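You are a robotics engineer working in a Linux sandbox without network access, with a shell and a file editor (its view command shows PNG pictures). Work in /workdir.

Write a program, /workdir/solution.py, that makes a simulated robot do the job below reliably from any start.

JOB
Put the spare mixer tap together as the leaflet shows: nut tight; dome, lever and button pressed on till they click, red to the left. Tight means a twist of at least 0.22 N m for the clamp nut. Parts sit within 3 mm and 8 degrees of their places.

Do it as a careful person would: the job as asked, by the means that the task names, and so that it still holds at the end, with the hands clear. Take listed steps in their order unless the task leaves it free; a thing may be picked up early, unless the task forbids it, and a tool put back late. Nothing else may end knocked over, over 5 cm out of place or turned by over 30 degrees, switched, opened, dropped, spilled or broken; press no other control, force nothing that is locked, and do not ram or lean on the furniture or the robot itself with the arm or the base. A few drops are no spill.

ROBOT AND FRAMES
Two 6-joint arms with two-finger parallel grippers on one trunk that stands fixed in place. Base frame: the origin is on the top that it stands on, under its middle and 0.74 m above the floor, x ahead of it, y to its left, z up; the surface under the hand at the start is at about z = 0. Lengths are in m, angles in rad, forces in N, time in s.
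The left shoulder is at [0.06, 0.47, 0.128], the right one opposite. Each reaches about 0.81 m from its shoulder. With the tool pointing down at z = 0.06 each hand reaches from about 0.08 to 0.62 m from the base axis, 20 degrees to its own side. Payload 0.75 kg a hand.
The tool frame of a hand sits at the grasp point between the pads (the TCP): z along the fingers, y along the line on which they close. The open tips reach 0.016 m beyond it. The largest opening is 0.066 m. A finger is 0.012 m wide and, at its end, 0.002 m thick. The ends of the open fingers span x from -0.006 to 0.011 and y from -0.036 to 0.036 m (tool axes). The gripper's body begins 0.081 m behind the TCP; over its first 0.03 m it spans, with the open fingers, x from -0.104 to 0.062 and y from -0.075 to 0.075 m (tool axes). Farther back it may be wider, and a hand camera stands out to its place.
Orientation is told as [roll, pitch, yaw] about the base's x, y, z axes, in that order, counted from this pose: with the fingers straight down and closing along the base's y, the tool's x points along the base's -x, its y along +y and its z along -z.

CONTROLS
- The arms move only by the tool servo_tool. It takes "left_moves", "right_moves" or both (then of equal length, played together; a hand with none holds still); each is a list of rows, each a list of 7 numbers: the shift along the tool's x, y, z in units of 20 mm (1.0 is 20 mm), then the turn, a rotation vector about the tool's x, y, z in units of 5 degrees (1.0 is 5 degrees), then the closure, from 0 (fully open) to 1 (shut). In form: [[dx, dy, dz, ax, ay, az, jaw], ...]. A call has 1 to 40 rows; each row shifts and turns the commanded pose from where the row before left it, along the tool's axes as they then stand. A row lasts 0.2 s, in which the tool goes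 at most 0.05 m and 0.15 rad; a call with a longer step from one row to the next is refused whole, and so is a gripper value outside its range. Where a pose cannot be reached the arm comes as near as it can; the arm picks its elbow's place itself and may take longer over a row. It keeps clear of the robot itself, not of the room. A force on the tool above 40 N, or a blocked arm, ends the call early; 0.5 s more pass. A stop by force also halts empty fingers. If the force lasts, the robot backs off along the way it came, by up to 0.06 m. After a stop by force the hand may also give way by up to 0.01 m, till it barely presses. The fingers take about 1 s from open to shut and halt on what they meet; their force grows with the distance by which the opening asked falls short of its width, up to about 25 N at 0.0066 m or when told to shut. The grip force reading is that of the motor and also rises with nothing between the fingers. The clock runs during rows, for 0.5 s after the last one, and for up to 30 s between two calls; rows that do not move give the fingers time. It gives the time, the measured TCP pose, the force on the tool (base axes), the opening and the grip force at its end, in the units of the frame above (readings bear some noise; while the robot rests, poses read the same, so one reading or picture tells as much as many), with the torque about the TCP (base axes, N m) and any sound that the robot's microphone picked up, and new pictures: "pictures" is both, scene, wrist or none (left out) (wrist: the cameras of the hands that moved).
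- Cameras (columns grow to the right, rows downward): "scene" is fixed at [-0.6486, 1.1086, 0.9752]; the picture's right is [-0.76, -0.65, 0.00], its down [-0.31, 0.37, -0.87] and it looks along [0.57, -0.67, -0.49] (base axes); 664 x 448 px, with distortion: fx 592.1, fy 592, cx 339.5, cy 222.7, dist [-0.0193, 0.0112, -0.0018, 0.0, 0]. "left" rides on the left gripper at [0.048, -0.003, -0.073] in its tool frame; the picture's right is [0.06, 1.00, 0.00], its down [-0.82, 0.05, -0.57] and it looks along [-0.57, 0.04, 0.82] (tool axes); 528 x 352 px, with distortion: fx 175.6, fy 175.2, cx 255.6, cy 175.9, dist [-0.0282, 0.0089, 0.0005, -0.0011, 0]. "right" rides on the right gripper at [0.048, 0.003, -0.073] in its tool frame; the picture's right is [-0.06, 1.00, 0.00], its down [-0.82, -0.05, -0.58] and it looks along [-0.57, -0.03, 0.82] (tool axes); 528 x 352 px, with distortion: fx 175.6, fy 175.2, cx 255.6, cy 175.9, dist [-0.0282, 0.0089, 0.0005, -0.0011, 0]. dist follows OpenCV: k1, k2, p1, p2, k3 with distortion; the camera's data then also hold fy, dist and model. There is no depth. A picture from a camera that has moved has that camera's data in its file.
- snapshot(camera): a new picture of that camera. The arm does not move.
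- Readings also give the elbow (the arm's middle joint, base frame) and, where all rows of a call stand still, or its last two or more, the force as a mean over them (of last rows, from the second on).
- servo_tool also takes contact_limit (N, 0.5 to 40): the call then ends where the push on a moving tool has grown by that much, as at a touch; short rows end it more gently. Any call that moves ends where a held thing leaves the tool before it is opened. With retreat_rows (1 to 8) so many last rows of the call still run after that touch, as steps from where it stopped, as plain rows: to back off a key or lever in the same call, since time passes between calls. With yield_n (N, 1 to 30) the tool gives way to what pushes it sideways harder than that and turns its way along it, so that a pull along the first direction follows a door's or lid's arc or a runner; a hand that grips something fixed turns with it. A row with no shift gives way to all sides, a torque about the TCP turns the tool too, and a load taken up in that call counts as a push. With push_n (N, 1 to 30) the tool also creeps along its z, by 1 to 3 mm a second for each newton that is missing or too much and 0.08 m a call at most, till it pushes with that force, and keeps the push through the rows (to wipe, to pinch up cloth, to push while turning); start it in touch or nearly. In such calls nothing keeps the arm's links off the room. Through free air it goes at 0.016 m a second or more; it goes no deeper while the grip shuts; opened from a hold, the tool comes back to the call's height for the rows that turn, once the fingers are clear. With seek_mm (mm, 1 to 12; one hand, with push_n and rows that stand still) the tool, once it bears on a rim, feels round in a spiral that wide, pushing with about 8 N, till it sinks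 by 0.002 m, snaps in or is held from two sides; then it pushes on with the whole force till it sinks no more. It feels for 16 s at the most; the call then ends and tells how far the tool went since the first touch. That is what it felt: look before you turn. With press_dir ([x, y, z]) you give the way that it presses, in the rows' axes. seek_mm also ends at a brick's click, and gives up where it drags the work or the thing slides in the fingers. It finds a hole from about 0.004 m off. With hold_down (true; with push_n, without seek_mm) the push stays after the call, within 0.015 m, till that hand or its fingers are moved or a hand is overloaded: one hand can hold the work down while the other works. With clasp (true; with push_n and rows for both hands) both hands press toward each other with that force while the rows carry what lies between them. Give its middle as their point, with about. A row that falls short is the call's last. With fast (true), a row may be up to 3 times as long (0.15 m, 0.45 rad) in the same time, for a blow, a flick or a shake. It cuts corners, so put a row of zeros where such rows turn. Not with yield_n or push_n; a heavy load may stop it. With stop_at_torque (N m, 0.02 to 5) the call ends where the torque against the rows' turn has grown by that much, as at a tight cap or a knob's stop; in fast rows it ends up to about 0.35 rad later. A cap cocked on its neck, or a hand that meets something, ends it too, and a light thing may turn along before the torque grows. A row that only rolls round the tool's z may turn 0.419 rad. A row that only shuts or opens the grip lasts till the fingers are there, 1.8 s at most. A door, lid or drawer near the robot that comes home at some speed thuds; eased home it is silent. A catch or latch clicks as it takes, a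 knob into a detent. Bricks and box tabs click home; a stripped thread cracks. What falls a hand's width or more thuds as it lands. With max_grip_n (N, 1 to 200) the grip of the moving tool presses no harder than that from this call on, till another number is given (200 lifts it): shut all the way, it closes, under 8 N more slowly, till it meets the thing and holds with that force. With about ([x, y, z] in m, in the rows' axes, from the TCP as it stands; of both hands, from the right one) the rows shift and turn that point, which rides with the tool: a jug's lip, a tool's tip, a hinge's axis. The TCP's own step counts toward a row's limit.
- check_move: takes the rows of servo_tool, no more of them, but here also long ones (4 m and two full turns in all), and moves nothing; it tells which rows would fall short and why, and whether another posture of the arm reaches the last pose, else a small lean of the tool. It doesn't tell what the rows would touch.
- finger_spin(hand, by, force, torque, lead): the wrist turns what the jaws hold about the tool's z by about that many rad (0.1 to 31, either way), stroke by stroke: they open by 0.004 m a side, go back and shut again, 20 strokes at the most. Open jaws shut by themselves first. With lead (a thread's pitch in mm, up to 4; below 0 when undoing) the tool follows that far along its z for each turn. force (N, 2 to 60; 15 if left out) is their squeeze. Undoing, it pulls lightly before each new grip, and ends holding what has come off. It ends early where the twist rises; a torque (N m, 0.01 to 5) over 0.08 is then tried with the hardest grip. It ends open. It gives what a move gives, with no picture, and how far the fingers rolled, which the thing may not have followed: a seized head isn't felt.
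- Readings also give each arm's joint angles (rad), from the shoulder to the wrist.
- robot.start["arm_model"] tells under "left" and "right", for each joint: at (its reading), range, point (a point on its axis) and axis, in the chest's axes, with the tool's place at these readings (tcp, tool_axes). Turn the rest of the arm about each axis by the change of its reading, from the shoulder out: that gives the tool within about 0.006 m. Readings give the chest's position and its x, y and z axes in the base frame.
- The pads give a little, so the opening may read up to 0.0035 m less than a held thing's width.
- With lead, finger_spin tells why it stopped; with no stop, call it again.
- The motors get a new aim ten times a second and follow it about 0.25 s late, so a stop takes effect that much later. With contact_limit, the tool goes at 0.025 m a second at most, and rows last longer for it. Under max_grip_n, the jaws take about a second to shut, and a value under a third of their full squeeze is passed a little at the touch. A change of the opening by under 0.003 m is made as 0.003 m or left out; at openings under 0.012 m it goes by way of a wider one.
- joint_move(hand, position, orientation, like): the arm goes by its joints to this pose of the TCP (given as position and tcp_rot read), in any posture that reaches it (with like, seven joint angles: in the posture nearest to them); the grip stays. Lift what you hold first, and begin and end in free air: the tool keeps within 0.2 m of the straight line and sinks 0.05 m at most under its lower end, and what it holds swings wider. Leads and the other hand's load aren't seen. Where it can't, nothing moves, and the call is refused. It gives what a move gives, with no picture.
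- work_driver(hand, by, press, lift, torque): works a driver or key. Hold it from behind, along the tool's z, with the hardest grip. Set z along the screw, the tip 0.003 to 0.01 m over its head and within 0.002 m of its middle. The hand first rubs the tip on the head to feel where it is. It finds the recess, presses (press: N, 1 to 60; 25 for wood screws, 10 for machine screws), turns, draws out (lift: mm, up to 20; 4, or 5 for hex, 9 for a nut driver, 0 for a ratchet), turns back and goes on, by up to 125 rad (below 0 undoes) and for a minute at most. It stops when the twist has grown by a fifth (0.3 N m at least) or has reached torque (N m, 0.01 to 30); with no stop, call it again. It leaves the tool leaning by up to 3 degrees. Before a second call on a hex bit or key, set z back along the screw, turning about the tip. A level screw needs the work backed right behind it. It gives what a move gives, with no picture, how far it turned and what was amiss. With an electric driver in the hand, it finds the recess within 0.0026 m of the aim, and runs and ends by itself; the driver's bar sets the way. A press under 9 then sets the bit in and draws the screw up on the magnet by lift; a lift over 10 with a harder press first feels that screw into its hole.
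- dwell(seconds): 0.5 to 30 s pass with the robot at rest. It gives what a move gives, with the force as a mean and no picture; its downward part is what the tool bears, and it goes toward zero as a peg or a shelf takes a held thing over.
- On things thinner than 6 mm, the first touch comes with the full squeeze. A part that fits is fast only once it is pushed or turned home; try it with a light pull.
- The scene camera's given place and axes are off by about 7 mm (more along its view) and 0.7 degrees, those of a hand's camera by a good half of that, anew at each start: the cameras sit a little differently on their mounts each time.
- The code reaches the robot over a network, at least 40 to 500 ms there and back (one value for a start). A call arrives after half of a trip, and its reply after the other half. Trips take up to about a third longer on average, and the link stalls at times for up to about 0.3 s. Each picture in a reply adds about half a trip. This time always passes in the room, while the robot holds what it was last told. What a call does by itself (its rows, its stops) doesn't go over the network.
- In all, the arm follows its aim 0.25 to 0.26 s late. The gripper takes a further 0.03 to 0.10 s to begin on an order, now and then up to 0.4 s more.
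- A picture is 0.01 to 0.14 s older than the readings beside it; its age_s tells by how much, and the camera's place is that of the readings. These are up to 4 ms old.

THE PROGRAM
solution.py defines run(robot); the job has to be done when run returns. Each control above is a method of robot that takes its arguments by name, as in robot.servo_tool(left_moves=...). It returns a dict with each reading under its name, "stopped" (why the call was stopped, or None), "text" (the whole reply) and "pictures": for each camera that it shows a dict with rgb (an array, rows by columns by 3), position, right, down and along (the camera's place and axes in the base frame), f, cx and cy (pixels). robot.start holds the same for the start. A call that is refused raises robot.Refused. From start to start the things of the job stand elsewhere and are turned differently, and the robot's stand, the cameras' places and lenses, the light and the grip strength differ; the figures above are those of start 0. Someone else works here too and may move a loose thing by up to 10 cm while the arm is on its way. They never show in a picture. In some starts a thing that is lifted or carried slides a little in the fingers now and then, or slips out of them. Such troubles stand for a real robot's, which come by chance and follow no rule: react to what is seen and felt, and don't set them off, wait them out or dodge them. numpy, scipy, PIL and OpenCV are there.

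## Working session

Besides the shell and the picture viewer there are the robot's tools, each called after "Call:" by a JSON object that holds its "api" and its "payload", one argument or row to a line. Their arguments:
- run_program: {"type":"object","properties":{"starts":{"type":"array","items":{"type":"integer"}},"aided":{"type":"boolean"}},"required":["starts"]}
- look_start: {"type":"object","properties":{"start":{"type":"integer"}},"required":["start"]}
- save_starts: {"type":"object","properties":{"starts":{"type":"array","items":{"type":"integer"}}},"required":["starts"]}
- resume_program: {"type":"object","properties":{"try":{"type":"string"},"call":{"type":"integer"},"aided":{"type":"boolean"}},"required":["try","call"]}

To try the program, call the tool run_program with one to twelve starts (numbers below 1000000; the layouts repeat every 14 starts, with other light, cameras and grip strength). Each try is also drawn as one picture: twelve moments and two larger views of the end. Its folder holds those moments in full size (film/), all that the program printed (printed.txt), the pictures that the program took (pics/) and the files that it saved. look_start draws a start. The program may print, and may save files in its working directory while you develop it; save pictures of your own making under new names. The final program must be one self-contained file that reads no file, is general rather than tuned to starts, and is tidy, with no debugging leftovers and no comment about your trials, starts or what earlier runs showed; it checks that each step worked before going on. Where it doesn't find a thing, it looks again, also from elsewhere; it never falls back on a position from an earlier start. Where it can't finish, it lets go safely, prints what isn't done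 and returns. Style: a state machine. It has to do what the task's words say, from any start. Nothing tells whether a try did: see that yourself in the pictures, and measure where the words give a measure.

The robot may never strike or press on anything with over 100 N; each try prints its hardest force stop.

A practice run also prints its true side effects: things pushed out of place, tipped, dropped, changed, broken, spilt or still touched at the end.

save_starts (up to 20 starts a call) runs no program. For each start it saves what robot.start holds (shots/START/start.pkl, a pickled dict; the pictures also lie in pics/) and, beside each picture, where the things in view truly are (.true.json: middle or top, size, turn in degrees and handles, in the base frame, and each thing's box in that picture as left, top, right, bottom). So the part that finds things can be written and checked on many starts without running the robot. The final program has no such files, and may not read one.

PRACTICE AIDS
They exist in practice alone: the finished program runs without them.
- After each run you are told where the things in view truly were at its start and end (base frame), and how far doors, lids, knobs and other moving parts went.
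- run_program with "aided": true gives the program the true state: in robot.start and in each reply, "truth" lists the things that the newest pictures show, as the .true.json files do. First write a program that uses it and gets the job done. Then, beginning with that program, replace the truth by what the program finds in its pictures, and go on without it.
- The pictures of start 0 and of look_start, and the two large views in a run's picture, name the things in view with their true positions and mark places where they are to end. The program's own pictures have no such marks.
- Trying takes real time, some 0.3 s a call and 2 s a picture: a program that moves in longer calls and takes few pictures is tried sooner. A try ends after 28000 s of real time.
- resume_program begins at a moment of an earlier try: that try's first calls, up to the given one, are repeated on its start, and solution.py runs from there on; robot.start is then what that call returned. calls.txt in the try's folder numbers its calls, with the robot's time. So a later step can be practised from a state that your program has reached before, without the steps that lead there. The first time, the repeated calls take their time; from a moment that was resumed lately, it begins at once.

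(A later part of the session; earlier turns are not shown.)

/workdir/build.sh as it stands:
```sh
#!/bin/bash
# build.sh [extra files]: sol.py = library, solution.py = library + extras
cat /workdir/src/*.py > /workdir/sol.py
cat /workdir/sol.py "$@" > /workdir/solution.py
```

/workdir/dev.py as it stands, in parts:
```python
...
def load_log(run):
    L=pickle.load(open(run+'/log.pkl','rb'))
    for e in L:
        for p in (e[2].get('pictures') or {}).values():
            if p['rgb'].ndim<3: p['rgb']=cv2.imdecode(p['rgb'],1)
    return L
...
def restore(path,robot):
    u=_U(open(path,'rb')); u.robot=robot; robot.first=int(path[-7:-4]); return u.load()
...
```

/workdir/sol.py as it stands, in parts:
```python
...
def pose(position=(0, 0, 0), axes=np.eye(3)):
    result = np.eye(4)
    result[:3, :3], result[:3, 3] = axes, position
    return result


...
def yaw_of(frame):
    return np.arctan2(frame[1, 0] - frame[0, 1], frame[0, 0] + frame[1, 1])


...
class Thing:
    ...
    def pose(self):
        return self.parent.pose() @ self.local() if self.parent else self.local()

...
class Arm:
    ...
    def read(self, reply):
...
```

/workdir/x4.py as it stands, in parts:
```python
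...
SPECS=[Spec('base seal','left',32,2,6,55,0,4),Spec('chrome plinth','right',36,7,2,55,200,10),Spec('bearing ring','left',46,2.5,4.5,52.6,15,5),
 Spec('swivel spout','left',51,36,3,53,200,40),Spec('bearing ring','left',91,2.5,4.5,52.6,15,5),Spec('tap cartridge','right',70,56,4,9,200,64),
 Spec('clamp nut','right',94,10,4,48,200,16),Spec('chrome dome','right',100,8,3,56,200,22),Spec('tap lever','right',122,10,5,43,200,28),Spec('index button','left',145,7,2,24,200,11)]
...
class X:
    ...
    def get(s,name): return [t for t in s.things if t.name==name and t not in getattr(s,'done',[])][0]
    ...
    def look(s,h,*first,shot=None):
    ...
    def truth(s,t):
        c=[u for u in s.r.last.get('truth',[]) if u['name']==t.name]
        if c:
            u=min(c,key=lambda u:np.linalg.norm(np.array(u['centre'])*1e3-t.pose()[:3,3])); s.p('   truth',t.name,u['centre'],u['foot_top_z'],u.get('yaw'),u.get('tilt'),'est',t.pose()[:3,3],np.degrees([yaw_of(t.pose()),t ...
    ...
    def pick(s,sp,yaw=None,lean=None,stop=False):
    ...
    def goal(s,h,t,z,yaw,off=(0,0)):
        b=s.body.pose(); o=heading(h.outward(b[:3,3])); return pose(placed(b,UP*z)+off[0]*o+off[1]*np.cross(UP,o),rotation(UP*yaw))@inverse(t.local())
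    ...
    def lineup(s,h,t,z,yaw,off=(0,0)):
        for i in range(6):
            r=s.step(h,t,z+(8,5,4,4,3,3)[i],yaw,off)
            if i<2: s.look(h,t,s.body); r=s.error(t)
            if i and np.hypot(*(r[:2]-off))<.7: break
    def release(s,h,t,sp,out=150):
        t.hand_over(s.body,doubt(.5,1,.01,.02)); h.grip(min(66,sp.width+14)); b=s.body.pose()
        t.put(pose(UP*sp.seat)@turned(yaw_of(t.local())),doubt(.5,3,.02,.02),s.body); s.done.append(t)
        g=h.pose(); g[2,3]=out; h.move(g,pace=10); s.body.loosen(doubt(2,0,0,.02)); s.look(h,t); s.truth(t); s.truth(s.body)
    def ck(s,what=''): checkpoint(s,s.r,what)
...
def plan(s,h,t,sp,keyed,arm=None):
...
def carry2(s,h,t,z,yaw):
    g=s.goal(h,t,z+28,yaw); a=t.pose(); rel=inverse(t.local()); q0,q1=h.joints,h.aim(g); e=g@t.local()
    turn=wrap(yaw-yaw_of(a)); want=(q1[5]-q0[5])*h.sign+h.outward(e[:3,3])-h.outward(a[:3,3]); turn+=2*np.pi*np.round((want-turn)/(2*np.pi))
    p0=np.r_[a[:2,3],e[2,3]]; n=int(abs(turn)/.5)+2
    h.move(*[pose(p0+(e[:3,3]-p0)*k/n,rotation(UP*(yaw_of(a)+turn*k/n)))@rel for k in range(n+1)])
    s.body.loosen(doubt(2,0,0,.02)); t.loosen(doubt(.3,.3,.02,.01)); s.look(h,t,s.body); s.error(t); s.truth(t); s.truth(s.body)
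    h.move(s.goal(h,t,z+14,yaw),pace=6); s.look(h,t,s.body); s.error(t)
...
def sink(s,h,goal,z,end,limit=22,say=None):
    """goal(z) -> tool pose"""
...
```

```bash
cd /workdir && cat dev.py x4.py y.py
```

```text
# ---- dev harness
import pickle,time,os,traceback,builtins
def print(*a,**k):
    with open('log.txt','a') as f: builtins.print(*a,file=f,**k)
if not os.getcwd().startswith('/workdir/runs'): print=builtins.print
np.set_printoptions(precision=2,suppress=True,linewidth=220)
SH={'tap body':BODY,'base seal':SEAL,'chrome plinth':PLINTH,'bearing ring':RING,'swivel spout':SPOUT,'tap cartridge':CARTRIDGE,'clamp nut':NUT,'chrome dome':DOME,'tap lever':LEVER,'index button':BUTTON,'green tray':TRAY,'yellow tray':TRAY}
OFF={'swivel spout':62.5,'tap lever':32.5,'tap cartridge':1.5}
def truth_pose(t):
    return pose((t['centre'][0]*1e3,t['centre'][1]*1e3,t['foot_top_z'][0]*1e3))@turned(np.radians(t['yaw']))@pose((0,OFF.get(t['name'],0),0))
def extra(r): return [l for l in r['text'].split('\n') if not l.startswith(('time_s','left_','right_','chest','stops so far'))and 'joints allow' not in l and l.strip()]
class Log:
    def __init__(s,robot):
        s._r=robot; s.start=robot.start; s.Refused=robot.Refused; s.log=[('start',{},s.pack(robot.start),None)]; s.note=None; s.last=robot.start
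    def pack(s,r):
        r=dict(r); r['pictures']={c:{**p,'rgb':cv2.imencode('.png',p['rgb'])[1]} for c,p in (r.get('pictures') or {}).items() if c!='scene'}; return r
    def __getattr__(s,n):
        f=getattr(s._r,n)
        def g(**k):
            r=f(**k); s.log.append((n,k,s.pack(r),s.note)); s.last=r
            if extra(r): print('   >>',len(s.log)-1,n,extra(r))
            return r
        return g
    def save(s): pickle.dump(s.log,open('log.pkl','wb'))
def load_log(run):
    L=pickle.load(open(run+'/log.pkl','rb'))
    for e in L:
        for p in (e[2].get('pictures') or {}).values():
            if p['rgb'].ndim<3: p['rgb']=cv2.imdecode(p['rgb'],1)
    return L
def draw(shot,things,k=2):
    im=cv2.resize(shot.rgb[...,::-1],None,fx=k,fy=k,interpolation=cv2.INTER_CUBIC)
    for t in things:
        if t.known:
            for u in Outline(t,shot,things).spots: cv2.circle(im,(int((u[0]+.5)*k*16),int((u[1]+.5)*k*16)),6*k,(255,0,255),-1,cv2.LINE_AA,4)
    return im
def truth_things(B,truth,sig=.4):
    order=['green tray','yellow tray','tap body']; things=[]
    for t in sorted(truth,key=lambda t:order.index(t['name']) if t['name'] in order else 9):
        if t['name'] in SH and 'yaw' in t:
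            th=Thing(B,t['name'],SH[t['name']]); th.put(truth_pose(t),doubt(sig if t['name'] not in OFF else 1,.1,.001,.006)); things.append(th)
    return things
DEG=np.array([1,1,1,57.3,57.3,57.3])
class _P(pickle.Pickler):
    def persistent_id(s,o):
        if isinstance(o,Log): return ('robot',)
        if isinstance(o,Enum): return ('enum',type(o).__name__,o.name)
        if isinstance(o,type) and globals().get(o.__name__) is o and o.__module__==Log.__module__: return ('g',o.__name__)
        if isinstance(o,Shape):
            for k,v in globals().items():
                if v is o: return ('g',k)
        if type(o).__name__=='Part':
            return ('part',[i for i,p in enumerate(PARTS) if p is o][0])
class _U(pickle.Unpickler):
    def persistent_load(s,k):
        return s.robot if k[0]=='robot' else globals()[k[1]][k[2]] if k[0]=='enum' else PARTS[k[1]] if k[0]=='part' else globals()[k[1]]
def checkpoint(job,robot,what=''):
    n=len(robot.log)-1+robot.first; _P(open(f'ck_{n:03d}.pkl','wb')).dump(job); print('CHECKPOINT',n,what)
def restore(path,robot):
    u=_U(open(path,'rb')); u.robot=robot; robot.first=int(path[-7:-4]); return u.load()
Log.first=0
# ---- experiments
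@dataclass
class Spec:
    name:str; side:str; seat:float; grip_z:float; depth:float; width:float; force:float; height:float
SPECS=[Spec('base seal','left',32,2,6,55,0,4),Spec('chrome plinth','right',36,7,2,55,200,10),Spec('bearing ring','left',46,2.5,4.5,52.6,15,5),
 Spec('swivel spout','left',51,36,3,53,200,40),Spec('bearing ring','left',91,2.5,4.5,52.6,15,5),Spec('tap cartridge','right',70,56,4,9,200,64),
 Spec('clamp nut','right',94,10,4,48,200,16),Spec('chrome dome','right',100,8,3,56,200,22),Spec('tap lever','right',122,10,5,43,200,28),Spec('index button','left',145,7,2,24,200,11)]
PARK={'left':pose((230,300,230),tool_axes(-.6,0)),'right':pose((230,-300,230),tool_axes(.6,0))}
class X:
    def __init__(s,robot):
        s.r=robot; s.B=Belief(); s.H={k:Hand(robot,k,s.B) for k in ('left','right')}; s.things=truth_things(s.B,robot.start['truth'],.5); s.body=s.get('tap body'); s.n=0; s.done=[]
        for k,h in s.H.items():
            shot=Shot(h,robot.start['pictures'][k]); calibrate(shot); s.look(h,shot=shot)
    def get(s,name): return [t for t in s.things if t.name==name and t not in getattr(s,'done',[])][0]
    def p(s,*a): print(len(s.r.log)-1+s.r.first,f"t={s.r.last.get('time_s',0):.0f}",*a)
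    def look(s,h,*first,shot=None):
        shot=shot or h.shot(); out={}; c=h.camera()
        for t in s.things:
            d=np.linalg.norm(t.pose()[:3,3]-c[:3,3])
            if t in first or (t not in s.done and d<(450 if t.name.split()[-1] in('tray','body') else 200)):
                q=track(t,shot,s.things)
                if q is not None: out[t.name.split()[-1]]=round(float(q),2)
        s.p('look',h.side[0],out,'cam moved',difference(h.camera(),c)*DEG)
        cv2.imwrite(f'o_{len(s.r.log)-1+s.r.first:03d}.jpg',draw(shot,s.things))
    def truth(s,t):
        c=[u for u in s.r.last.get('truth',[]) if u['name']==t.name]
        if c:
            u=min(c,key=lambda u:np.linalg.norm(np.array(u['centre'])*1e3-t.pose()[:3,3])); s.p('   truth',t.name,u['centre'],u['foot_top_z'],u.get('yaw'),u.get('tilt'),'est',t.pose()[:3,3],np.degrees([yaw_of(t.pose()),tilt_of(t.pose())]))
    def lean(s,h,z):
        c=s.body.pose()[:3,3]
        for lean in np.radians([5,10,15,20,25,30]):
            q=h.posture(pose((c[0],c[1],z),tool_axes(h.outward(c),lean)))
            if q is not None and q[2]>.65: return lean
        return lean
    def grasp(s,t,sp,axes): return pose(t.pose()[:3,3]+UP*sp.grip_z-axes@[3,0,16.5-sp.depth],axes)
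    def rad(s,h,e):
        o=heading(h.outward(h.pose()[:3,3])); return np.array([e[:3]@o,e[:3]@np.cross(UP,o),e[2]])
    def pick(s,sp,yaw=None,lean=None,stop=False):
        h=s.H[sp.side]; t=s.get(sp.name)
        lean=s.lean(h,max(BODY_TOP,sp.seat+15)+sp.grip_z+30) if lean is None else lean; yaw=h.outward(t.pose()[:3,3]) if yaw is None else yaw; axes=tool_axes(yaw,lean); s.p('pick',sp.name,np.degrees([yaw,lean]))
        g=lambda:s.grasp(t,sp,axes); over=sp.height-sp.grip_z+sp.depth
        t.loosen(doubt(1,0,0,.01)); h.jaw=0.; h.move(raised(g(),over+100)); s.look(h,t); h.move(raised(g(),over+40)); s.look(h,t); s.p('err',s.rad(h,difference(raised(g(),over+40),h.pose())))
        h.move(raised(g(),over+10),pace=10); s.look(h,t); s.p('err',s.rad(h,difference(raised(g(),over+10),h.pose())))
        h.move(raised(g(),over+4),pace=4,onward=True); s.p('err',s.rad(h,difference(raised(g(),over+4),h.pose())))
        for i in range(4):
            h.move(g(),pace=4,onward=True); e=s.rad(h,difference(g(),h.pose())); s.p('err',e)
            if np.abs(e).max()<1: break
        s.look(h,t); s.p('err',s.rad(h,difference(g(),h.pose())))
        if stop: return h,t
        if sp.force: h.grip(0,sp.force)
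        else: h.grip(0,3); w=h.opening; h.grip(w+5); h.grip(w-1); s.p('soft',w)
        s.p('grip',h.opening,s.r.last[h.side+'_gripper_force'])
        t.hand_over(h,doubt(1.2,.6,.02,.03)); s.look(h,t); s.p('in hand',t.local()[:3,3])
        g=h.pose(); h.move(raised(g,7),pace=3 if sp.force else .5); h.move(raised(g,45),pace=10,onward=True); t.loosen(doubt(.3,.3 if sp.force else 2,.03,.01)); s.look(h,t); s.p('in hand',t.local()[:3,3],'tilt',np.degrees(tilt_of(t.pose())),h.opening); s.truth(t)
        if h.opening<sp.width-8: raise Trouble('lost')
        return h,t
    def goal(s,h,t,z,yaw,off=(0,0)):
        b=s.body.pose(); o=heading(h.outward(b[:3,3])); return pose(placed(b,UP*z)+off[0]*o+off[1]*np.cross(UP,o),rotation(UP*yaw))@inverse(t.local())
    def carry(s,h,t,z,yaw=None):
        if yaw is None: yaw=yaw_of(t.pose())+wrap(h.outward(s.body.pose()[:3,3])-np.arctan2(-h.pose()[0,1],h.pose()[1,1]))
        g=s.goal(h,t,z+28,yaw); up=h.pose(); up[2,3]=g[2,3]; s.body.loosen(doubt(2,0,0,.02))
        h.move(up,g); s.look(h,t,s.body); s.error(t); s.truth(t); s.truth(s.body)
        h.move(s.goal(h,t,z+14,yaw),pace=6); s.look(h,t,s.body); s.error(t)
        return yaw
    def error(s,t,h=None):
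        h=h or t.parent; e=inverse(s.body.pose())@t.pose(); J=(t.jacobian()-s.body.jacobian()); J=np.linalg.solve(twist_map(t.pose()),J); sd=np.sqrt(np.diag(J@s.B.cov@J.T))*DEG
        r=s.rad(h,t.pose()[:3,3]-s.body.pose()[:3,3])
        s.p('  on body',r,'tilt',np.degrees(s.rad(h,t.pose()[:3,2])[:2]),'yaw %.1f'%np.degrees(yaw_of(e)),'sd',sd[:3],'lead %.1f'%h.lead(),s.rad(h,np.array(s.r.last[h.side+'_force'])),'op %.1f'%h.opening); return r
    def step(s,h,t,z,yaw,off=(0,0),pace=3):
        h.move(s.goal(h,t,z,yaw,off),pace=pace,onward=True); return s.error(t)
    def lineup(s,h,t,z,yaw,off=(0,0)):
        for i in range(6):
            r=s.step(h,t,z+(8,5,4,4,3,3)[i],yaw,off)
            if i<2: s.look(h,t,s.body); r=s.error(t)
            if i and np.hypot(*(r[:2]-off))<.7: break
    def release(s,h,t,sp,out=150):
        t.hand_over(s.body,doubt(.5,1,.01,.02)); h.grip(min(66,sp.width+14)); b=s.body.pose()
        t.put(pose(UP*sp.seat)@turned(yaw_of(t.local())),doubt(.5,3,.02,.02),s.body); s.done.append(t)
        g=h.pose(); g[2,3]=out; h.move(g,pace=10); s.body.loosen(doubt(2,0,0,.02)); s.look(h,t); s.truth(t); s.truth(s.body)
    def ck(s,what=''): checkpoint(s,s.r,what)
def run(robot):
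    robot=Log(robot)
    try: run2(robot)
    except Exception: print(traceback.format_exc())
    finally: robot.save()
def plan(s,h,t,sp,keyed,arm=None):
    b=s.body.pose(); best=None; out=h.outward(b[:3,3]); p=t.pose()
    for psi in (np.radians(np.arange(-70,71,10)) if arm is None else wrap(yaw_of(b)-out+np.arange(arm)*2*np.pi/arm)):
        yaw=out+psi-yaw_of(b)+yaw_of(p) if keyed else h.outward(p[:3,3])
        if arm is not None and abs(wrap((yaw-yaw_of(p))*arm))>.01: continue
        for lean in np.radians([0,5,10,15,20,25,30]):
            g=s.grasp(t,sp,tool_axes(yaw,lean)); rel=inverse(p)@g; a=out+psi-yaw+yaw_of(p)
            qs=[h.posture(x) for x in (g,raised(g,100),pose(b[:3,3]+UP*(max(108,sp.seat+15)+30),rotation(UP*a))@rel,pose(b[:3,3]+UP*sp.seat,rotation(UP*a))@rel)]
            if all(q is not None and q[2]>.65 for q in qs):
                c=lean+.15*abs(psi)+.02*abs(qs[0][5])
                if best is None or c<best[0]: best=(c,yaw,lean,a,psi)
                break
    s.p('plan',np.degrees(best[1:])); return best[1:4]
def carry2(s,h,t,z,yaw):
    g=s.goal(h,t,z+28,yaw); a=t.pose(); rel=inverse(t.local()); q0,q1=h.joints,h.aim(g); e=g@t.local()
    turn=wrap(yaw-yaw_of(a)); want=(q1[5]-q0[5])*h.sign+h.outward(e[:3,3])-h.outward(a[:3,3]); turn+=2*np.pi*np.round((want-turn)/(2*np.pi))
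    p0=np.r_[a[:2,3],e[2,3]]; n=int(abs(turn)/.5)+2
    h.move(*[pose(p0+(e[:3,3]-p0)*k/n,rotation(UP*(yaw_of(a)+turn*k/n)))@rel for k in range(n+1)])
    s.body.loosen(doubt(2,0,0,.02)); t.loosen(doubt(.3,.3,.02,.01)); s.look(h,t,s.body); s.error(t); s.truth(t); s.truth(s.body)
    h.move(s.goal(h,t,z+14,yaw),pace=6); s.look(h,t,s.body); s.error(t)
def wall_axes(n,th,h,c,lean=0):
    z=-n*np.sin(th)-UP*np.cos(th); y=n*np.cos(th)-UP*np.sin(th); x=np.cross(y,z)
    sg=-np.sign(x@heading(h.outward(c))); return np.column_stack([sg*x,sg*y,z])@rotation([0,-lean,0]),sg
def pick_seal(s):
    robot=s.r; h=s.H['left']; t=s.get('base seal'); c=t.pose()[:3,3]; lean=s.lean(h,140); p=s.p; s.p=lambda *a:0
    h.jaw=0.; h.move(pose(c+[0,0,110],tool_axes(h.outward(c),0))); s.look(h,t)
    ty=yaw_of(s.get('green tray').pose()); a=h.outward(c)-np.pi/2; a=ty+np.round((a-ty)/np.radians(30))*np.radians(30); n=heading(a)
    R,sg=wall_axes(n,np.radians(30),h,c); w=24
    def at(r,z): return pose(t.pose()[:3,3]*[1,1,0]+n*r+UP*z-R@[3,sg*w/2,16.5],R)
    h.jaw=1-w/66; h.move(at(45,50)); s.look(h,t); h.move(at(34,22),pace=8); s.look(h,t)
    for r,z in [(30,8),(23.5,7.5)]: h.move(at(r,z),pace=3,onward=True)
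    h.move(at(23.5,13),at(18,18),pace=2,onward=True); c=t.pose()[:3,3]
    h.move(at(24,20),at(26,35),pace=4)
    w=20; h.jaw=1-w/66; R,sg=wall_axes(n,0,h,c,lean); h.move(at(28,35)); s.p=p
    t.put(pose(c-n*7.5,rotation(np.cross(n,UP)*.27)),doubt(2,1.5,.07,0)); s.look(h,t); s.truth(t)
    def wall(dz): return pose(placed(t.pose(),24*n+UP*2)+UP*dz-R@[4,0,16.5],R)
    h.move(wall(6),pace=4,onward=True); s.look(h,t); s.truth(t)
    h.move(wall(-2),pace=3,onward=True); s.p('lean',np.degrees(lean),s.rad(h,difference(wall(-2),h.pose())))
    h.grip(0,15); 
    loc=pose([4,0,14.5],rotation([0,lean,0])@FINGERS_DOWN)@pose([0,-sg*24,-2]); h.move(raised(h.pose(),40),pace=8)
    t.put(loc,doubt(2,2,.06,0),h); s.look(h,t); s.truth(t); s.p(h.opening,t.local()[:3,3],placed(inverse(t.pose())@h.pose(),[[8,0,17.5],[-1.7,0,16]])[:,2]); s.ck()
    return h,t

def sink(s,h,goal,z,end,limit=22,say=None):
    """goal(z) -> tool pose"""
    short=0
    for i in range(30):
        want=max(end,z-(4 if short>2 or i==0 else 12)); ok=h.move(goal(want),pace=3,onward=True); e=s.rad(h,difference(h.pose(),goal(want))); z=want+e[2]; short=e[2]
        s.p('sink %.1f z %.1f'%(want,z),e[:2],'lead %.1f op %.1f'%(h.lead(),h.opening),s.rad(h,np.array(s.r.last[h.side+'_force'])))
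        if say: say()
        if not ok or h.lead()>limit or z<end+1: break
    return z
def place_seal(s):
    h,t=pick_seal(s); yaw=s.carry(h,t,110); s.lineup(h,t,108,yaw)
    for i in range(2):
        if s.step(h,t,107,yaw)[2]<108.5: break
    h.grip(14); h.move(raised(h.pose(),25),pace=8); s.done.append(t); b=s.body.pose()[:3,3]; out=h.outward(b); yaw=out
    def at(z): return pose(placed(s.body.pose(),UP*z)-R@[5,0,17],R)
    def axes(yaw):
        for lean in np.radians([0,5,10,15,20,25,30]):
            q=h.posture(pose(b+UP*145,tool_axes(yaw,lean)))
            if q is not None and q[2]>.55: break
        return tool_axes(yaw,lean)
    R=axes(out); h.jaw=0.
    for k in range(4):
        h.jaw=0.; h.move(at(128)); t.put(pose(UP*105),doubt(1.5,2,.2,0),s.body); s.look(h,t); s.truth(t)
        nrm=t.pose()[:3,2]; yaw=out+np.clip(wrap(2*(np.arctan2(nrm[1],nrm[0])+np.pi/2-out))/2,-1,1)*(tilt_of(t.pose())>.06); R=axes(yaw)
        h.jaw=1-46/66; h.move(at(128)); s.look(h,t); h.move(at(117),pace=3,onward=True)
        z=sink(s,h,at,117,97,20)
        if z<100: break
    z=sink(s,h,at,z,35,26); t.put(pose(UP*32),doubt(.3,2,.01,0),s.body); h.jaw=0.; h.move(at(135),pace=15); s.look(h,t); s.truth(t)
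def place(s,sp,keyed=False,arm=None,rim=108,limit=12):
    h=s.H[sp.side]; o=s.H['left' if sp.side=='right' else 'right']; t=s.get(sp.name)
    if np.linalg.norm(o.pose()[:3,3]-PARK[o.side][:3,3])>30: o.move(PARK[o.side])
    yaw,lean,a=plan(s,h,t,sp,keyed,arm)
    s.pick(sp,yaw,lean); carry2(s,h,t,rim,a); s.lineup(h,t,rim,a); s.ck(sp.name+' lined up')
    def say():
        if sp.height>10: s.look(h,t,s.body); s.truth(t)
    sink(s,h,lambda z:s.goal(h,t,z,a),rim+4,sp.seat-2,limit,say)
    s.release(h,t,sp,out=170 if sp.seat>60 else 150); s.ck(sp.name+' done')
def run2(robot):
    s=X(robot); s.H['right'].move(PARK['right']); place_seal(s); s.ck('seal done')
    place(s,SPECS[1]); place(s,SPECS[2]); place(s,SPECS[3],True,2); place(s,SPECS[4]); place(s,SPECS[5],True,4)
```

```bash
cd /workdir && tail -60 runs/049_start1/log.txt | cut -c1-260; cat runs/049_start1/printed.txt | tail -20; ls runs/049_start1 | head -100 | tr '\n' ' '
```

```text
229 t=405 look r {'tray': 0.89, 'cartridge': 0.83, 'dome': 0.52} cam moved [-0.25  0.05  0.1   0.11 -0.07  0.  ]
229 t=405 err [1.1  1.22 0.58]
230 t=406 err [-0.64  0.93 -0.04]
231 t=409 err [ 0.9  -1.22  0.35]
232 t=410 err [-0.62 -1.41 -1.44]
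233 t=411 err [-1.02  0.54 -1.34]
234 t=413 err [1.63 1.66 0.74]
235 t=414 look r {'tray': 0.78, 'cartridge': 0.73, 'dome': 0.3, 'lever': 0.23} cam moved [ 0.07 -0.06 -0.09  0.14 -0.01  0.  ]
235 t=414 err [1.38 1.49 0.75]
236 t=416 grip 7.9 33.2
237 t=416 look r {'tray': 0.78, 'cartridge': 0.75, 'dome': 0.37} cam moved [ 0.03 -0.09  0.04  0.02  0.02 -0.01]
237 t=416 in hand [ 3.47 -0.05 68.32]
240 t=422 look r {'tray': 0.89, 'body': 0.25, 'cartridge': 0.89} cam moved [-0.13 -0.1   0.14  0.03  0.02  0.02]
240 t=422 in hand [ 3.5  -0.02 67.93] tilt 0.2750425881465963 7.9
240 t=422    truth tap cartridge [0.429, -0.305, 0.082] [0.05, 0.113] -89.0 0 est [ 427.94 -302.05   50.82] [-89.14   0.28]
242 t=432 look r {'tray': 1.0, 'body': 0.85, 'cartridge': 0.91} cam moved [ 0.95 -0.09  0.12 -0.05  0.01 -0.02]
242 t=432   on body [ -0.3    0.3  141.03] tilt [-0.6   0.22] yaw 0.0 sd [0.22 0.31 0.61] lead 5.0 [-19.1    0.22  -8.2 ] op 7.9
242 t=432    truth tap cartridge [0.291, -0.003, 0.174] [0.142, 0.206] 134.0 1 est [291.27  -2.38 141.2 ] [134.87   0.64]
242 t=432    truth tap body [0.29, -0.002, 0.054] [0.0, 0.108] 135.0 0 est [291.67  -2.25   0.17] [134.86   0.15]
244 t=435 look r {'tray': 0.96, 'body': 0.89, 'cartridge': 0.88} cam moved [ 0.16 -0.2   0.05  0.02  0.01  0.03]
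244 t=435   on body [  0.31  -1.23 117.98] tilt [0.11 0.42] yaw -0.1 sd [0.17 0.22 0.52] lead -4.3 [16.82 -0.53  5.9 ] op 7.9
245 t=436   on body [ -0.69   1.42 116.83] tilt [ 0.06 -0.11] yaw 0.0 sd [0.23 0.28 0.54] lead -3.5 [-4.87  0.15 -5.6 ] op 7.9
246 t=437 look r {'tray': 1.0, 'body': 0.89, 'cartridge': 0.8} cam moved [ 0.29 -0.05  0.   -0.01 -0.   -0.  ]
246 t=437   on body [ -0.57   1.37 117.16] tilt [-0.   -0.19] yaw 0.0 sd [0.14 0.2  0.46] lead -3.3 [-3.93  1.62 -4.6 ] op 7.9
247 t=439   on body [  0.66   0.39 116.46] tilt [-0.25  0.01] yaw -0.1 sd [0.18 0.22 0.47] lead 0.2 [-17.4   -0.73  -8.8 ] op 7.9
248 t=440 look r {'tray': 0.96, 'body': 0.89, 'cartridge': 0.87} cam moved [ 0.12 -0.02  0.01  0.01  0.02 -0.01]
248 t=440   on body [  0.77   0.46 116.77] tilt [-0.25  0.01] yaw -0.1 sd [0.12 0.18 0.42] lead 0.4 [-15.47   1.45  -7.6 ] op 7.9
249 t=442   on body [  1.2   -0.46 113.28] tilt [-0.25  0.01] yaw -0.1 sd [0.19 0.22 0.44] lead 1.7 [5.46 0.49 2.2 ] op 7.9
250 t=443   on body [  0.67  -0.55 113.19] tilt [-0.17  0.11] yaw -0.5 sd [0.21 0.25 0.45] lead 2.9 [-0.04  0.54 -0.7 ] op 7.9
251 t=444   on body [ -1.18  -0.81 108.15] tilt [0.39 0.17] yaw -0.3 sd [0.25 0.28 0.46] lead -0.0 [-16.37   0.08  -8.  ] op 7.9
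252 t=446   on body [  0.56   0.98 110.47] tilt [-0.03 -0.24] yaw 0.1 sd [0.28 0.31 0.48] lead -0.5 [ 2.24 -0.45  0.2 ] op 7.9
CHECKPOINT 252 tap cartridge lined up
253 t=448 sink 108.0 z 110.5 [ 1.08 -0.3 ] lead 2.0 op 7.9 [11.27 -0.63  4.9 ]
254 t=448 look r {'tray': 1.0, 'body': 0.93, 'cartridge': 0.87} cam moved [ 0.14 -0.2   0.05  0.07  0.06  0.06]
254 t=448    truth tap cartridge [0.293, -0.001, 0.143] [0.111, 0.175] 134.0 1 est [292.71  -1.19 110.58] [134.63   0.18]
255 t=450 sink 106.5 z 101.5 [0.55 0.21] lead -3.1 op 7.9 [19.23 -0.47  5.1 ]
256 t=451 look r {'tray': 0.95, 'body': 0.9, 'cartridge': 0.9} cam moved [ 0.08 -0.01 -0.04 -0.02 -0.04  0.01]
256 t=451    truth tap cartridge [0.292, -0.002, 0.134] [0.102, 0.166] 134.0 1 est [291.85  -1.72 101.62] [134.68   0.26]
257 t=453 sink 89.5 z 89.2 [-0.08  0.42] lead -3.5 op 7.9 [19.45  0.2   5.1 ]
258 t=454 look r {'tray': 0.95, 'body': 0.93, 'cartridge': 0.81} cam moved [ 0.12 -0.17 -0.07  0.01  0.03  0.02]
258 t=454    truth tap cartridge [0.292, -0.002, 0.12] [0.088, 0.152] 134.0 1 est [291.82  -2.14  88.53] [134.82   0.15]
259 t=457 sink 77.2 z 85.0 [-0.41  0.69] lead 3.4 op 7.9 [-11.     0.33  -3.4 ]
260 t=457 look r {'tray': 0.9, 'body': 0.97, 'cartridge': 0.8} cam moved [ 0.13 -0.09 -0.06  0.04  0.03 -0.01]
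260 t=457    truth tap cartridge [0.291, -0.002, 0.117] [0.085, 0.149] 134.0 1 est [291.84  -1.91  85.09] [134.86   0.56]
261 t=459 sink 81.0 z 84.9 [-0.23  0.36] lead 7.3 op 7.9 [-5.86  0.77 -0.2 ]
262 t=460 look r {'tray': 0.95, 'body': 0.93, 'cartridge': 0.8} cam moved [ 0.08 -0.11  0.   -0.   -0.02  0.01]
262 t=460    truth tap cartridge [0.292, -0.002, 0.117] [0.085, 0.149] 134.0 1 est [291.71  -1.78  85.08] [134.87   0.5 ]
263 t=462 sink 80.9 z 83.8 [ 0.05 -0.02] lead 10.2 op 7.9 [-17.62   0.59  -3.5 ]
264 t=463 look r {'tray': 1.0, 'body': 0.88, 'cartridge': 0.81} cam moved [-0.04  0.02 -0.05  0.02 -0.   -0.01]
264 t=463    truth tap cartridge [0.292, -0.002, 0.116] [0.084, 0.148] 134.0 1 est [292.07  -1.69  83.97] [134.75   0.38]
265 t=464 sink 79.8 z 81.5 [0.23 0.13] lead 11.8 op 7.9 [15.7 -0.1 15. ]
266 t=465 look r {'tray': 0.95, 'body': 0.89, 'cartridge': 0.81} cam moved [-0.09  0.04  0.01  0.01  0.01 -0.  ]
266 t=465    truth tap cartridge [0.292, -0.001, 0.114] [0.082, 0.146] 134.0 1 est [292.24  -1.62  81.57] [134.77   0.35]
267 t=468 sink 69.5 z 79.2 [-0.15  0.34] lead 21.4 op 7.9 [-8.68  0.59  9.7 ]
268 t=469 look r {'tray': 0.83, 'body': 0.91, 'cartridge': 0.82} cam moved [ 0.01  0.03 -0.01  0.   -0.02 -0.  ]
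268 t=469    truth tap cartridge [0.292, -0.001, 0.111] [0.079, 0.143] 134.0 1 est [292.24  -1.38  79.38] [134.8    0.81]
271 t=474 look r {'tray': 0.95, 'body': 0.72, 'cartridge': 0.82} cam moved [ 0.27  0.08 -0.02 -0.06  0.07 -0.01]
271 t=474    truth tap cartridge [0.292, -0.001, 0.111] [0.079, 0.143] 134.0 1 est [292.12  -1.75  77.64] [134.93   0.24]
271 t=474    truth tap body [0.29, -0.002, 0.054] [0.0, 0.108] 135.0 0 est [291.81  -2.3    0.16] [135.04   0.16]
CHECKPOINT 271 tap cartridge done
calls.txt ck_019.pkl ck_062.pkl ck_089.pkl ck_106.pkl ck_129.pkl ck_140.pkl ck_164.pkl ck_191.pkl ck_213.pkl ck_222.pkl ck_252.pkl ck_271.pkl film film.png log.pkl log.txt o_000.jpg o_003.jpg o_005.jpg o_007.jpg o_013.jpg o_015.jpg o_019.jpg o_021.jpg o_023.jpg o_025.jpg o_027.jpg o_033.jpg o_035.jpg o_044.jpg o_046.jpg o_062.jpg o_065.jpg o_067.jpg o_069.jpg o_072.jpg o_074.jpg o_077.jpg o_079.jpg o_081.jpg o_083.jpg o_085.jpg o_106.jpg o_109.jpg o_111.jpg o_113.jpg o_116.jpg o_118.jpg o_121.jpg o_123.jpg o_125.jpg o_127.jpg o_129.jpg o_140.jpg o_142.jpg o_144.jpg o_146.jpg o_149.jpg o_151.jpg o_154.jpg o_156.jpg o_158.jpg o_160.jpg o_162.jpg o_166.jpg o_168.jpg o_170.jpg o_172.jpg o_174.jpg o_176.jpg o_178.jpg o_180.jpg o_182.jpg o_184.jpg o_186.jpg o_188.jpg o_191.jpg o_193.jpg o_195.jpg o_197.jpg o_200.jpg o_202.jpg o_205.jpg o_207.jpg o_209.jpg o_211.jpg o_213.jpg o_222.jpg o_225.jpg o_227.jpg o_229.jpg o_235.jpg o_237.jpg o_240.jpg o_242.jpg o_244.jpg o_246.jpg o_248.jpg o_254.jpg 
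```

View /workdir/start0/pics/000_scene.png

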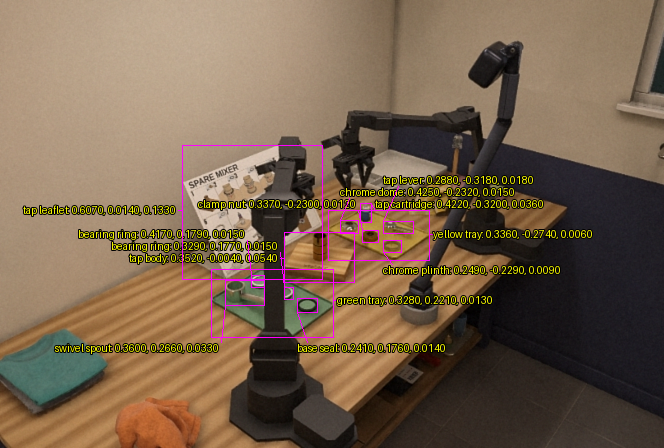

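```bash
cd /workdir && cat > y.py <<'E'
def run2(robot):
    s=restore('/workdir/runs/049_start1/ck_252.pkl',robot); h=s.H['right']; sp=SPECS[5]; t=s.get(sp.name); a=yaw_of(s.body.pose())
    def say(): s.look(h,t,s.body); s.truth(t)
    z=sink(s,h,lambda z:s.goal(h,t,z,a),112,66,50,say)
    s.release(h,t,sp,out=170); s.ck('cartridge home')
    sp=SPECS[6]; t=s.get(sp.name); yaw,lean,a=plan(s,h,t,sp,False,None)
    s.pick(sp,yaw,lean); carry2(s,h,t,137,a); s.lineup(h,t,135,a); s.ck('nut lined up')
    z=sink(s,h,lambda z:s.goal(h,t,z,a),139,90,12,say)
    s.ck('nut on')
E
./build.sh dev.py x4.py y.py
```

```text
(no output)
```

Call:
{"api": "resume_program", "payload": {
  "try": "049_start1",
  "call": 252,
  "aided": true
}}

```text
start 1: the program ran to its end; ended at 550 s after 68 calls; force stops 1, the hardest at 40 N; side effects: mixer nut is still touched; picture: runs/050_start1/film.png
truly, at the start (base frame, m): tap body middle [0.29, -0.002, 0.054], turned 135.0 degrees; base seal middle [0.249, 0.197, 0.014], turned -91.0 degrees; chrome plinth middle [0.252, -0.218, 0.009], turned -89.0 degrees; bearing ring middle [0.337, 0.196, 0.015], turned -91.0 degrees; swivel spout middle [0.371, 0.283, 0.033], turned -91.0 degrees; bearing ring middle [0.425, 0.194, 0.015], turned -91.0 degrees; tap cartridge middle [0.428, -0.303, 0.036], turned -89.0 degrees; clamp nut middle [0.34, -0.216, 0.012], turned -89.0 degrees; chrome dome middle [0.428, -0.214, 0.015], turned -89.0 degrees; tap lever middle [0.294, -0.305, 0.018], turned -89.0 degrees; index button middle [0.26, 0.381, 0.006], turned 152.0 degrees; yellow tray middle [0.341, -0.26, 0.006], turned -89.0 degrees; green tray middle [0.337, 0.24, 0.013], turned -91.0 degrees; tap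 leaflet middle [0.604, -0.001, 0.133], turned -90.0 degrees; yellow tea towel middle [0.288, -0.587, 0.028], its own corners [[0.285, -0.63, 0.001], [0.256, -0.708, 0.001], [0.338, -0.592, 0.001], [0.334, -0.452, 0.001]], 19% lying open
truly, at the end (base frame, m): tap body middle [0.29, -0.002, 0.054], turned 135.0 degrees; base seal middle [0.29, -0.002, 0.034], turned -95.0 degrees; chrome plinth middle [0.291, -0.003, 0.041], turned -79.0 degrees; bearing ring middle [0.29, -0.003, 0.049], turned -112.0 degrees; swivel spout middle [0.335, 0.042, 0.079], turned 135.0 degrees; bearing ring middle [0.29, -0.002, 0.094], turned -121.0 degrees; tap cartridge middle [0.291, -0.002, 0.106], turned 134.0 degrees; clamp nut middle [0.29, -0.002, 0.11], turned -67.0 degrees; chrome dome middle [0.428, -0.214, 0.015], turned -89.0 degrees; tap lever middle [0.294, -0.305, 0.018], turned -89.0 degrees; index button middle [0.26, 0.381, 0.006], turned 152.0 degrees; green tray middle [0.337, 0.24, 0.013], turned -91.0 degrees; yellow tray middle [0.341, -0.26, 0.006], turned -89.0 degrees; tap leaflet middle [0.604, -0.001, 0.133], turned -90.0 degrees
```

```bash
cd /workdir && cut -c1-230 runs/050_start1/log.txt | grep -v "look r\|err \["
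```

```text
253 t=448 sink 108.0 z 108.6 [ 0.62 -0.34] lead 0.1 op 7.9 [2.68 0.45 0.1 ]
254 t=448    truth tap cartridge [0.292, -0.002, 0.141] [0.109, 0.173] 134.0 1 est [292.53  -1.44 108.82] [134.92   0.17]
255 t=451 sink 96.6 z 93.0 [0.56 0.09] lead -3.5 op 7.9 [16.82  0.12  4.3 ]
256 t=452    truth tap cartridge [0.292, -0.002, 0.125] [0.093, 0.157] 134.0 1 est [292.05  -1.92  93.22] [135.01   0.21]
257 t=454 sink 81.0 z 85.0 [-0.02  0.67] lead 0.5 op 7.9 [20.62  0.32 11.6 ]
258 t=455    truth tap cartridge [0.291, -0.002, 0.117] [0.085, 0.149] 134.0 1 est [291.74  -1.87  85.19] [134.81   0.46]
259 t=457 sink 81.0 z 85.0 [-0.08  0.44] lead 4.5 op 7.9 [-1.07  0.58  0.1 ]
260 t=458    truth tap cartridge [0.292, -0.002, 0.117] [0.085, 0.149] 134.0 1 est [291.74  -1.93  85.2 ] [134.85   0.22]
261 t=460 sink 81.0 z 82.4 [0.13 0.52] lead 5.8 op 7.9 [13.01  0.11  9.4 ]
262 t=460    truth tap cartridge [0.292, -0.001, 0.114] [0.082, 0.147] 134.0 1 est [292.01  -1.51  82.49] [134.83   0.43]
263 t=463 sink 70.4 z 80.5 [0.34 0.15] lead 15.9 op 7.9 [ 4.43  0.98 12.7 ]
264 t=464    truth tap cartridge [0.292, -0.001, 0.113] [0.081, 0.145] 134.0 1 est [292.49  -0.94  80.67] [134.87   0.88]
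265 t=466 sink 76.5 z 80.4 [0.75 0.29] lead 19.8 op 7.9 [ 7.65  1.25 16.9 ]
266 t=466    truth tap cartridge [0.292, -0.001, 0.113] [0.081, 0.144] 134.0 1 est [292.38  -0.98  80.56] [134.93   0.49]
267 t=468 sink 76.4 z 79.1 [0.11 0.28] lead 22.5 op 7.9 [ 2.91  1.56 14.5 ]
268 t=469    truth tap cartridge [0.292, -0.001, 0.111] [0.079, 0.143] 134.0 1 est [292.45  -1.11  79.28] [134.94   0.83]
269 t=471 sink 75.1 z 78.7 [0.7  0.28] lead 26.0 op 7.9 [-7.87  0.99 11.3 ]
270 t=472    truth tap cartridge [0.292, -0.001, 0.111] [0.079, 0.143] 134.0 1 est [292.35  -1.13  78.74] [134.94   0.22]
271 t=473 sink 74.7 z 76.9 [0.26 0.05] lead 28.1 op 7.9 [16.77  1.11 23.1 ]
272 t=474    truth tap cartridge [0.292, -0.001, 0.109] [0.077, 0.141] 134.0 1 est [292.41  -1.67  77.01] [134.96   0.25]
273 t=476 sink 72.9 z 74.1 [-0.34  0.37] lead 29.2 op 7.9 [15.74  1.37 24.5 ]
274 t=477    truth tap cartridge [0.292, -0.002, 0.106] [0.074, 0.138] 134.0 1 est [292.03  -1.63  74.22] [134.95   0.69]
275 t=479 sink 66.0 z 74.1 [-0.24  0.56] lead 37.3 op 7.9 [-15.96   1.76  16.4 ]
276 t=480    truth tap cartridge [0.291, -0.002, 0.106] [0.074, 0.138] 134.0 0 est [291.89  -1.45  74.2 ] [134.89   0.68]
277 t=481 sink 70.1 z 74.0 [-0.02  0.57] lead 41.1 op 7.9 [13.91  1.46 34.5 ]
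278 t=482    truth tap cartridge [0.291, -0.002, 0.106] [0.074, 0.138] 134.0 0 est [291.75  -1.75  74.11] [134.97   0.17]
   >> 27 servo_tool ['stopped in row 2 (right hand): the force on the tool passed its limit at 40 N (the readings are from after the stop); the commanded pose is now the measured one']
279 t=484 sink 70.0 z 74.1 [-0.    0.61] lead 6.0 op 7.9 [-0.67 -0.22 -0.5 ]
280 t=484    truth tap cartridge [0.291, -0.002, 0.106] [0.074, 0.138] 134.0 0 est [291.88  -1.66  74.19] [134.98   0.27]
283 t=490    truth tap cartridge [0.291, -0.002, 0.106] [0.074, 0.138] 134.0 0 est [291.81  -2.44  72.03] [135.04   0.96]
283 t=490    truth tap body [0.29, -0.002, 0.054] [0.0, 0.108] 135.0 0 est [291.95  -2.63   0.16] [134.95   0.16]
CHECKPOINT 283 cartridge home
283 t=490 plan [ 42.16   0.   -67.55   0.  ]
283 t=490 pick clamp nut [42.16  0.  ]
296 t=510 grip 48.2 32.9
297 t=511 in hand [ 3.42 -0.2  23.4 ]
300 t=517 in hand [ 3.37 -0.14 23.53] tilt 0.38593622362580554 48.2
300 t=517    truth clamp nut [0.34, -0.217, 0.057] [0.049, 0.065] -89.0 0 est [ 340.82 -215.87   50.15] [-89.23   0.39]
302 t=522   on body [ -1.8    0.39 169.58] tilt [-1.   -0.43] yaw 157.6 sd [0.5  0.47 0.5 ] lead 3.7 [-14.08   0.55  -6.9 ] op 48.2
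302 t=522    truth clamp nut [0.289, -0.004, 0.177] [0.168, 0.185] -67.0 1 est [289.25  -2.4  169.74] [-67.42   1.09]
302 t=522    truth tap body [0.29, -0.002, 0.054] [0.0, 0.108] 135.0 0 est [290.39  -0.96   0.15] [135.     0.15]
304 t=525   on body [  0.34  -0.11 152.75] tilt [-0.37 -0.18] yaw 157.6 sd [0.39 0.36 0.38] lead 1.9 [ 9.34 -1.32  3.3 ] op 48.2
305 t=528   on body [ -0.57  -0.18 143.8 ] tilt [0.02 0.01] yaw 157.6 sd [0.43 0.4  0.42] lead 2.7 [ 3.12 -1.14 -0.3 ] op 48.2
306 t=528   on body [  0.28  -0.08 143.09] tilt [-0.21  0.03] yaw 157.7 sd [0.32 0.31 0.32] lead 2.2 [14.66 -0.6   5.2 ] op 48.2
307 t=530   on body [ -0.05   0.05 142.4 ] tilt [-0.05 -0.01] yaw 157.2 sd [0.33 0.32 0.34] lead 4.6 [-9.66 -0.29 -4.7 ] op 48.2
308 t=531   on body [ -0.09  -0.01 142.44] tilt [-0.09  0.06] yaw 157.2 sd [0.28 0.26 0.28] lead 4.7 [-7.43 -0.53 -4.5 ] op 48.2
CHECKPOINT 308 nut lined up
309 t=533 sink 135.0 z 136.1 [0.82 0.58] lead 5.8 op 48.2 [ 1.97  0.07 -0.3 ]
310 t=534    truth clamp nut [0.29, -0.001, 0.144] [0.136, 0.152] -67.0 0 est [289.69   0.14 136.24] [-67.44   0.28]
311 t=536 sink 124.1 z 122.0 [-0.23 -0.29] lead 3.7 op 48.2 [-10.78  -0.5   -5.9 ]
312 t=537    truth clamp nut [0.29, -0.002, 0.13] [0.122, 0.138] -67.0 1 est [290.06  -1.53 122.32] [-67.39   0.22]
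313 t=540 sink 110.0 z 108.1 [-0.89  0.28] lead 2.0 op 48.2 [ 4.78 -0.22 -0.1 ]
314 t=541    truth clamp nut [0.29, -0.002, 0.116] [0.108, 0.124] -68.0 1 est [289.17  -2.12 108.24] [-67.74   0.37]
315 t=543 sink 96.1 z 102.1 [-0.52 -0.79] lead 7.9 op 48.2 [-2.2  -1.42  2.4 ]
316 t=544    truth clamp nut [0.29, -0.002, 0.11] [0.102, 0.118] -67.0 0 est [290.21  -2.23 102.13] [-67.68   0.37]
317 t=546 sink 98.1 z 102.0 [-0.49 -0.68] lead 11.8 op 48.2 [-24.69  -0.34  -3.5 ]
318 t=547    truth clamp nut [0.29, -0.002, 0.11] [0.102, 0.118] -67.0 0 est [290.2   -2.48 102.12] [-67.52   0.28]
319 t=548 sink 98.0 z 101.3 [ 0.18 -0.49] lead 15.1 op 48.2 [ 4.46 -1.37 15.2 ]
320 t=549    truth clamp nut [0.29, -0.002, 0.11] [0.102, 0.117] -67.0 0 est [290.31  -1.93 101.42] [-67.5    0.55]
CHECKPOINT 320 nut on
```

```bash
cd /workdir && ls runs/050_start1/ | tr '\n' ' '; cat > rawpic.py <<'E'
import sys; sys.argv=sys.argv
exec(open('/workdir/sol.py').read()); exec(open('/workdir/dev.py').read())
# rawpic.py run first out scale x,y,w,h idx...
run,first,out,k,box=sys.argv[1:6]; L=load_log(run); k=float(k); x,y,w,h=map(int,box.split(',')); ims=[]
for i in sys.argv[6:]:
    p=list(L[int(i)-int(first)][2]['pictures'].values())[0]['rgb'][y:y+h,x:x+w,::-1]
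    im=cv2.resize(p,None,fx=k,fy=k,interpolation=cv2.INTER_CUBIC); cv2.putText(im,i,(5,20),0,.6,(255,0,255),2); ims.append(im)
c=max(1,1600//ims[0].shape[1]); c=min(c,len(ims))
while len(ims)%c: ims.append(0*ims[0])
cv2.imwrite(out,np.vstack([np.hstack(ims[i:i+c]) for i in range(0,len(ims),c)]))
E
python rawpic.py runs/050_start1 252 v/a.png 2 130,60,260,260 283 287 289 295 306 320
```

```text
calls.txt ck_283.pkl ck_308.pkl ck_320.pkl film film.png log.pkl log.txt o_254.jpg o_256.jpg o_258.jpg o_260.jpg o_262.jpg o_264.jpg o_266.jpg o_268.jpg o_270.jpg o_272.jpg o_274.jpg o_276.jpg o_278.jpg o_280.jpg o_283.jpg o_285.jpg o_287.jpg o_289.jpg o_295.jpg o_297.jpg o_300.jpg o_302.jpg o_304.jpg o_306.jpg o_308.jpg o_310.jpg o_312.jpg o_314.jpg o_316.jpg o_318.jpg o_320.jpg pics printed.txt solution.py 
```

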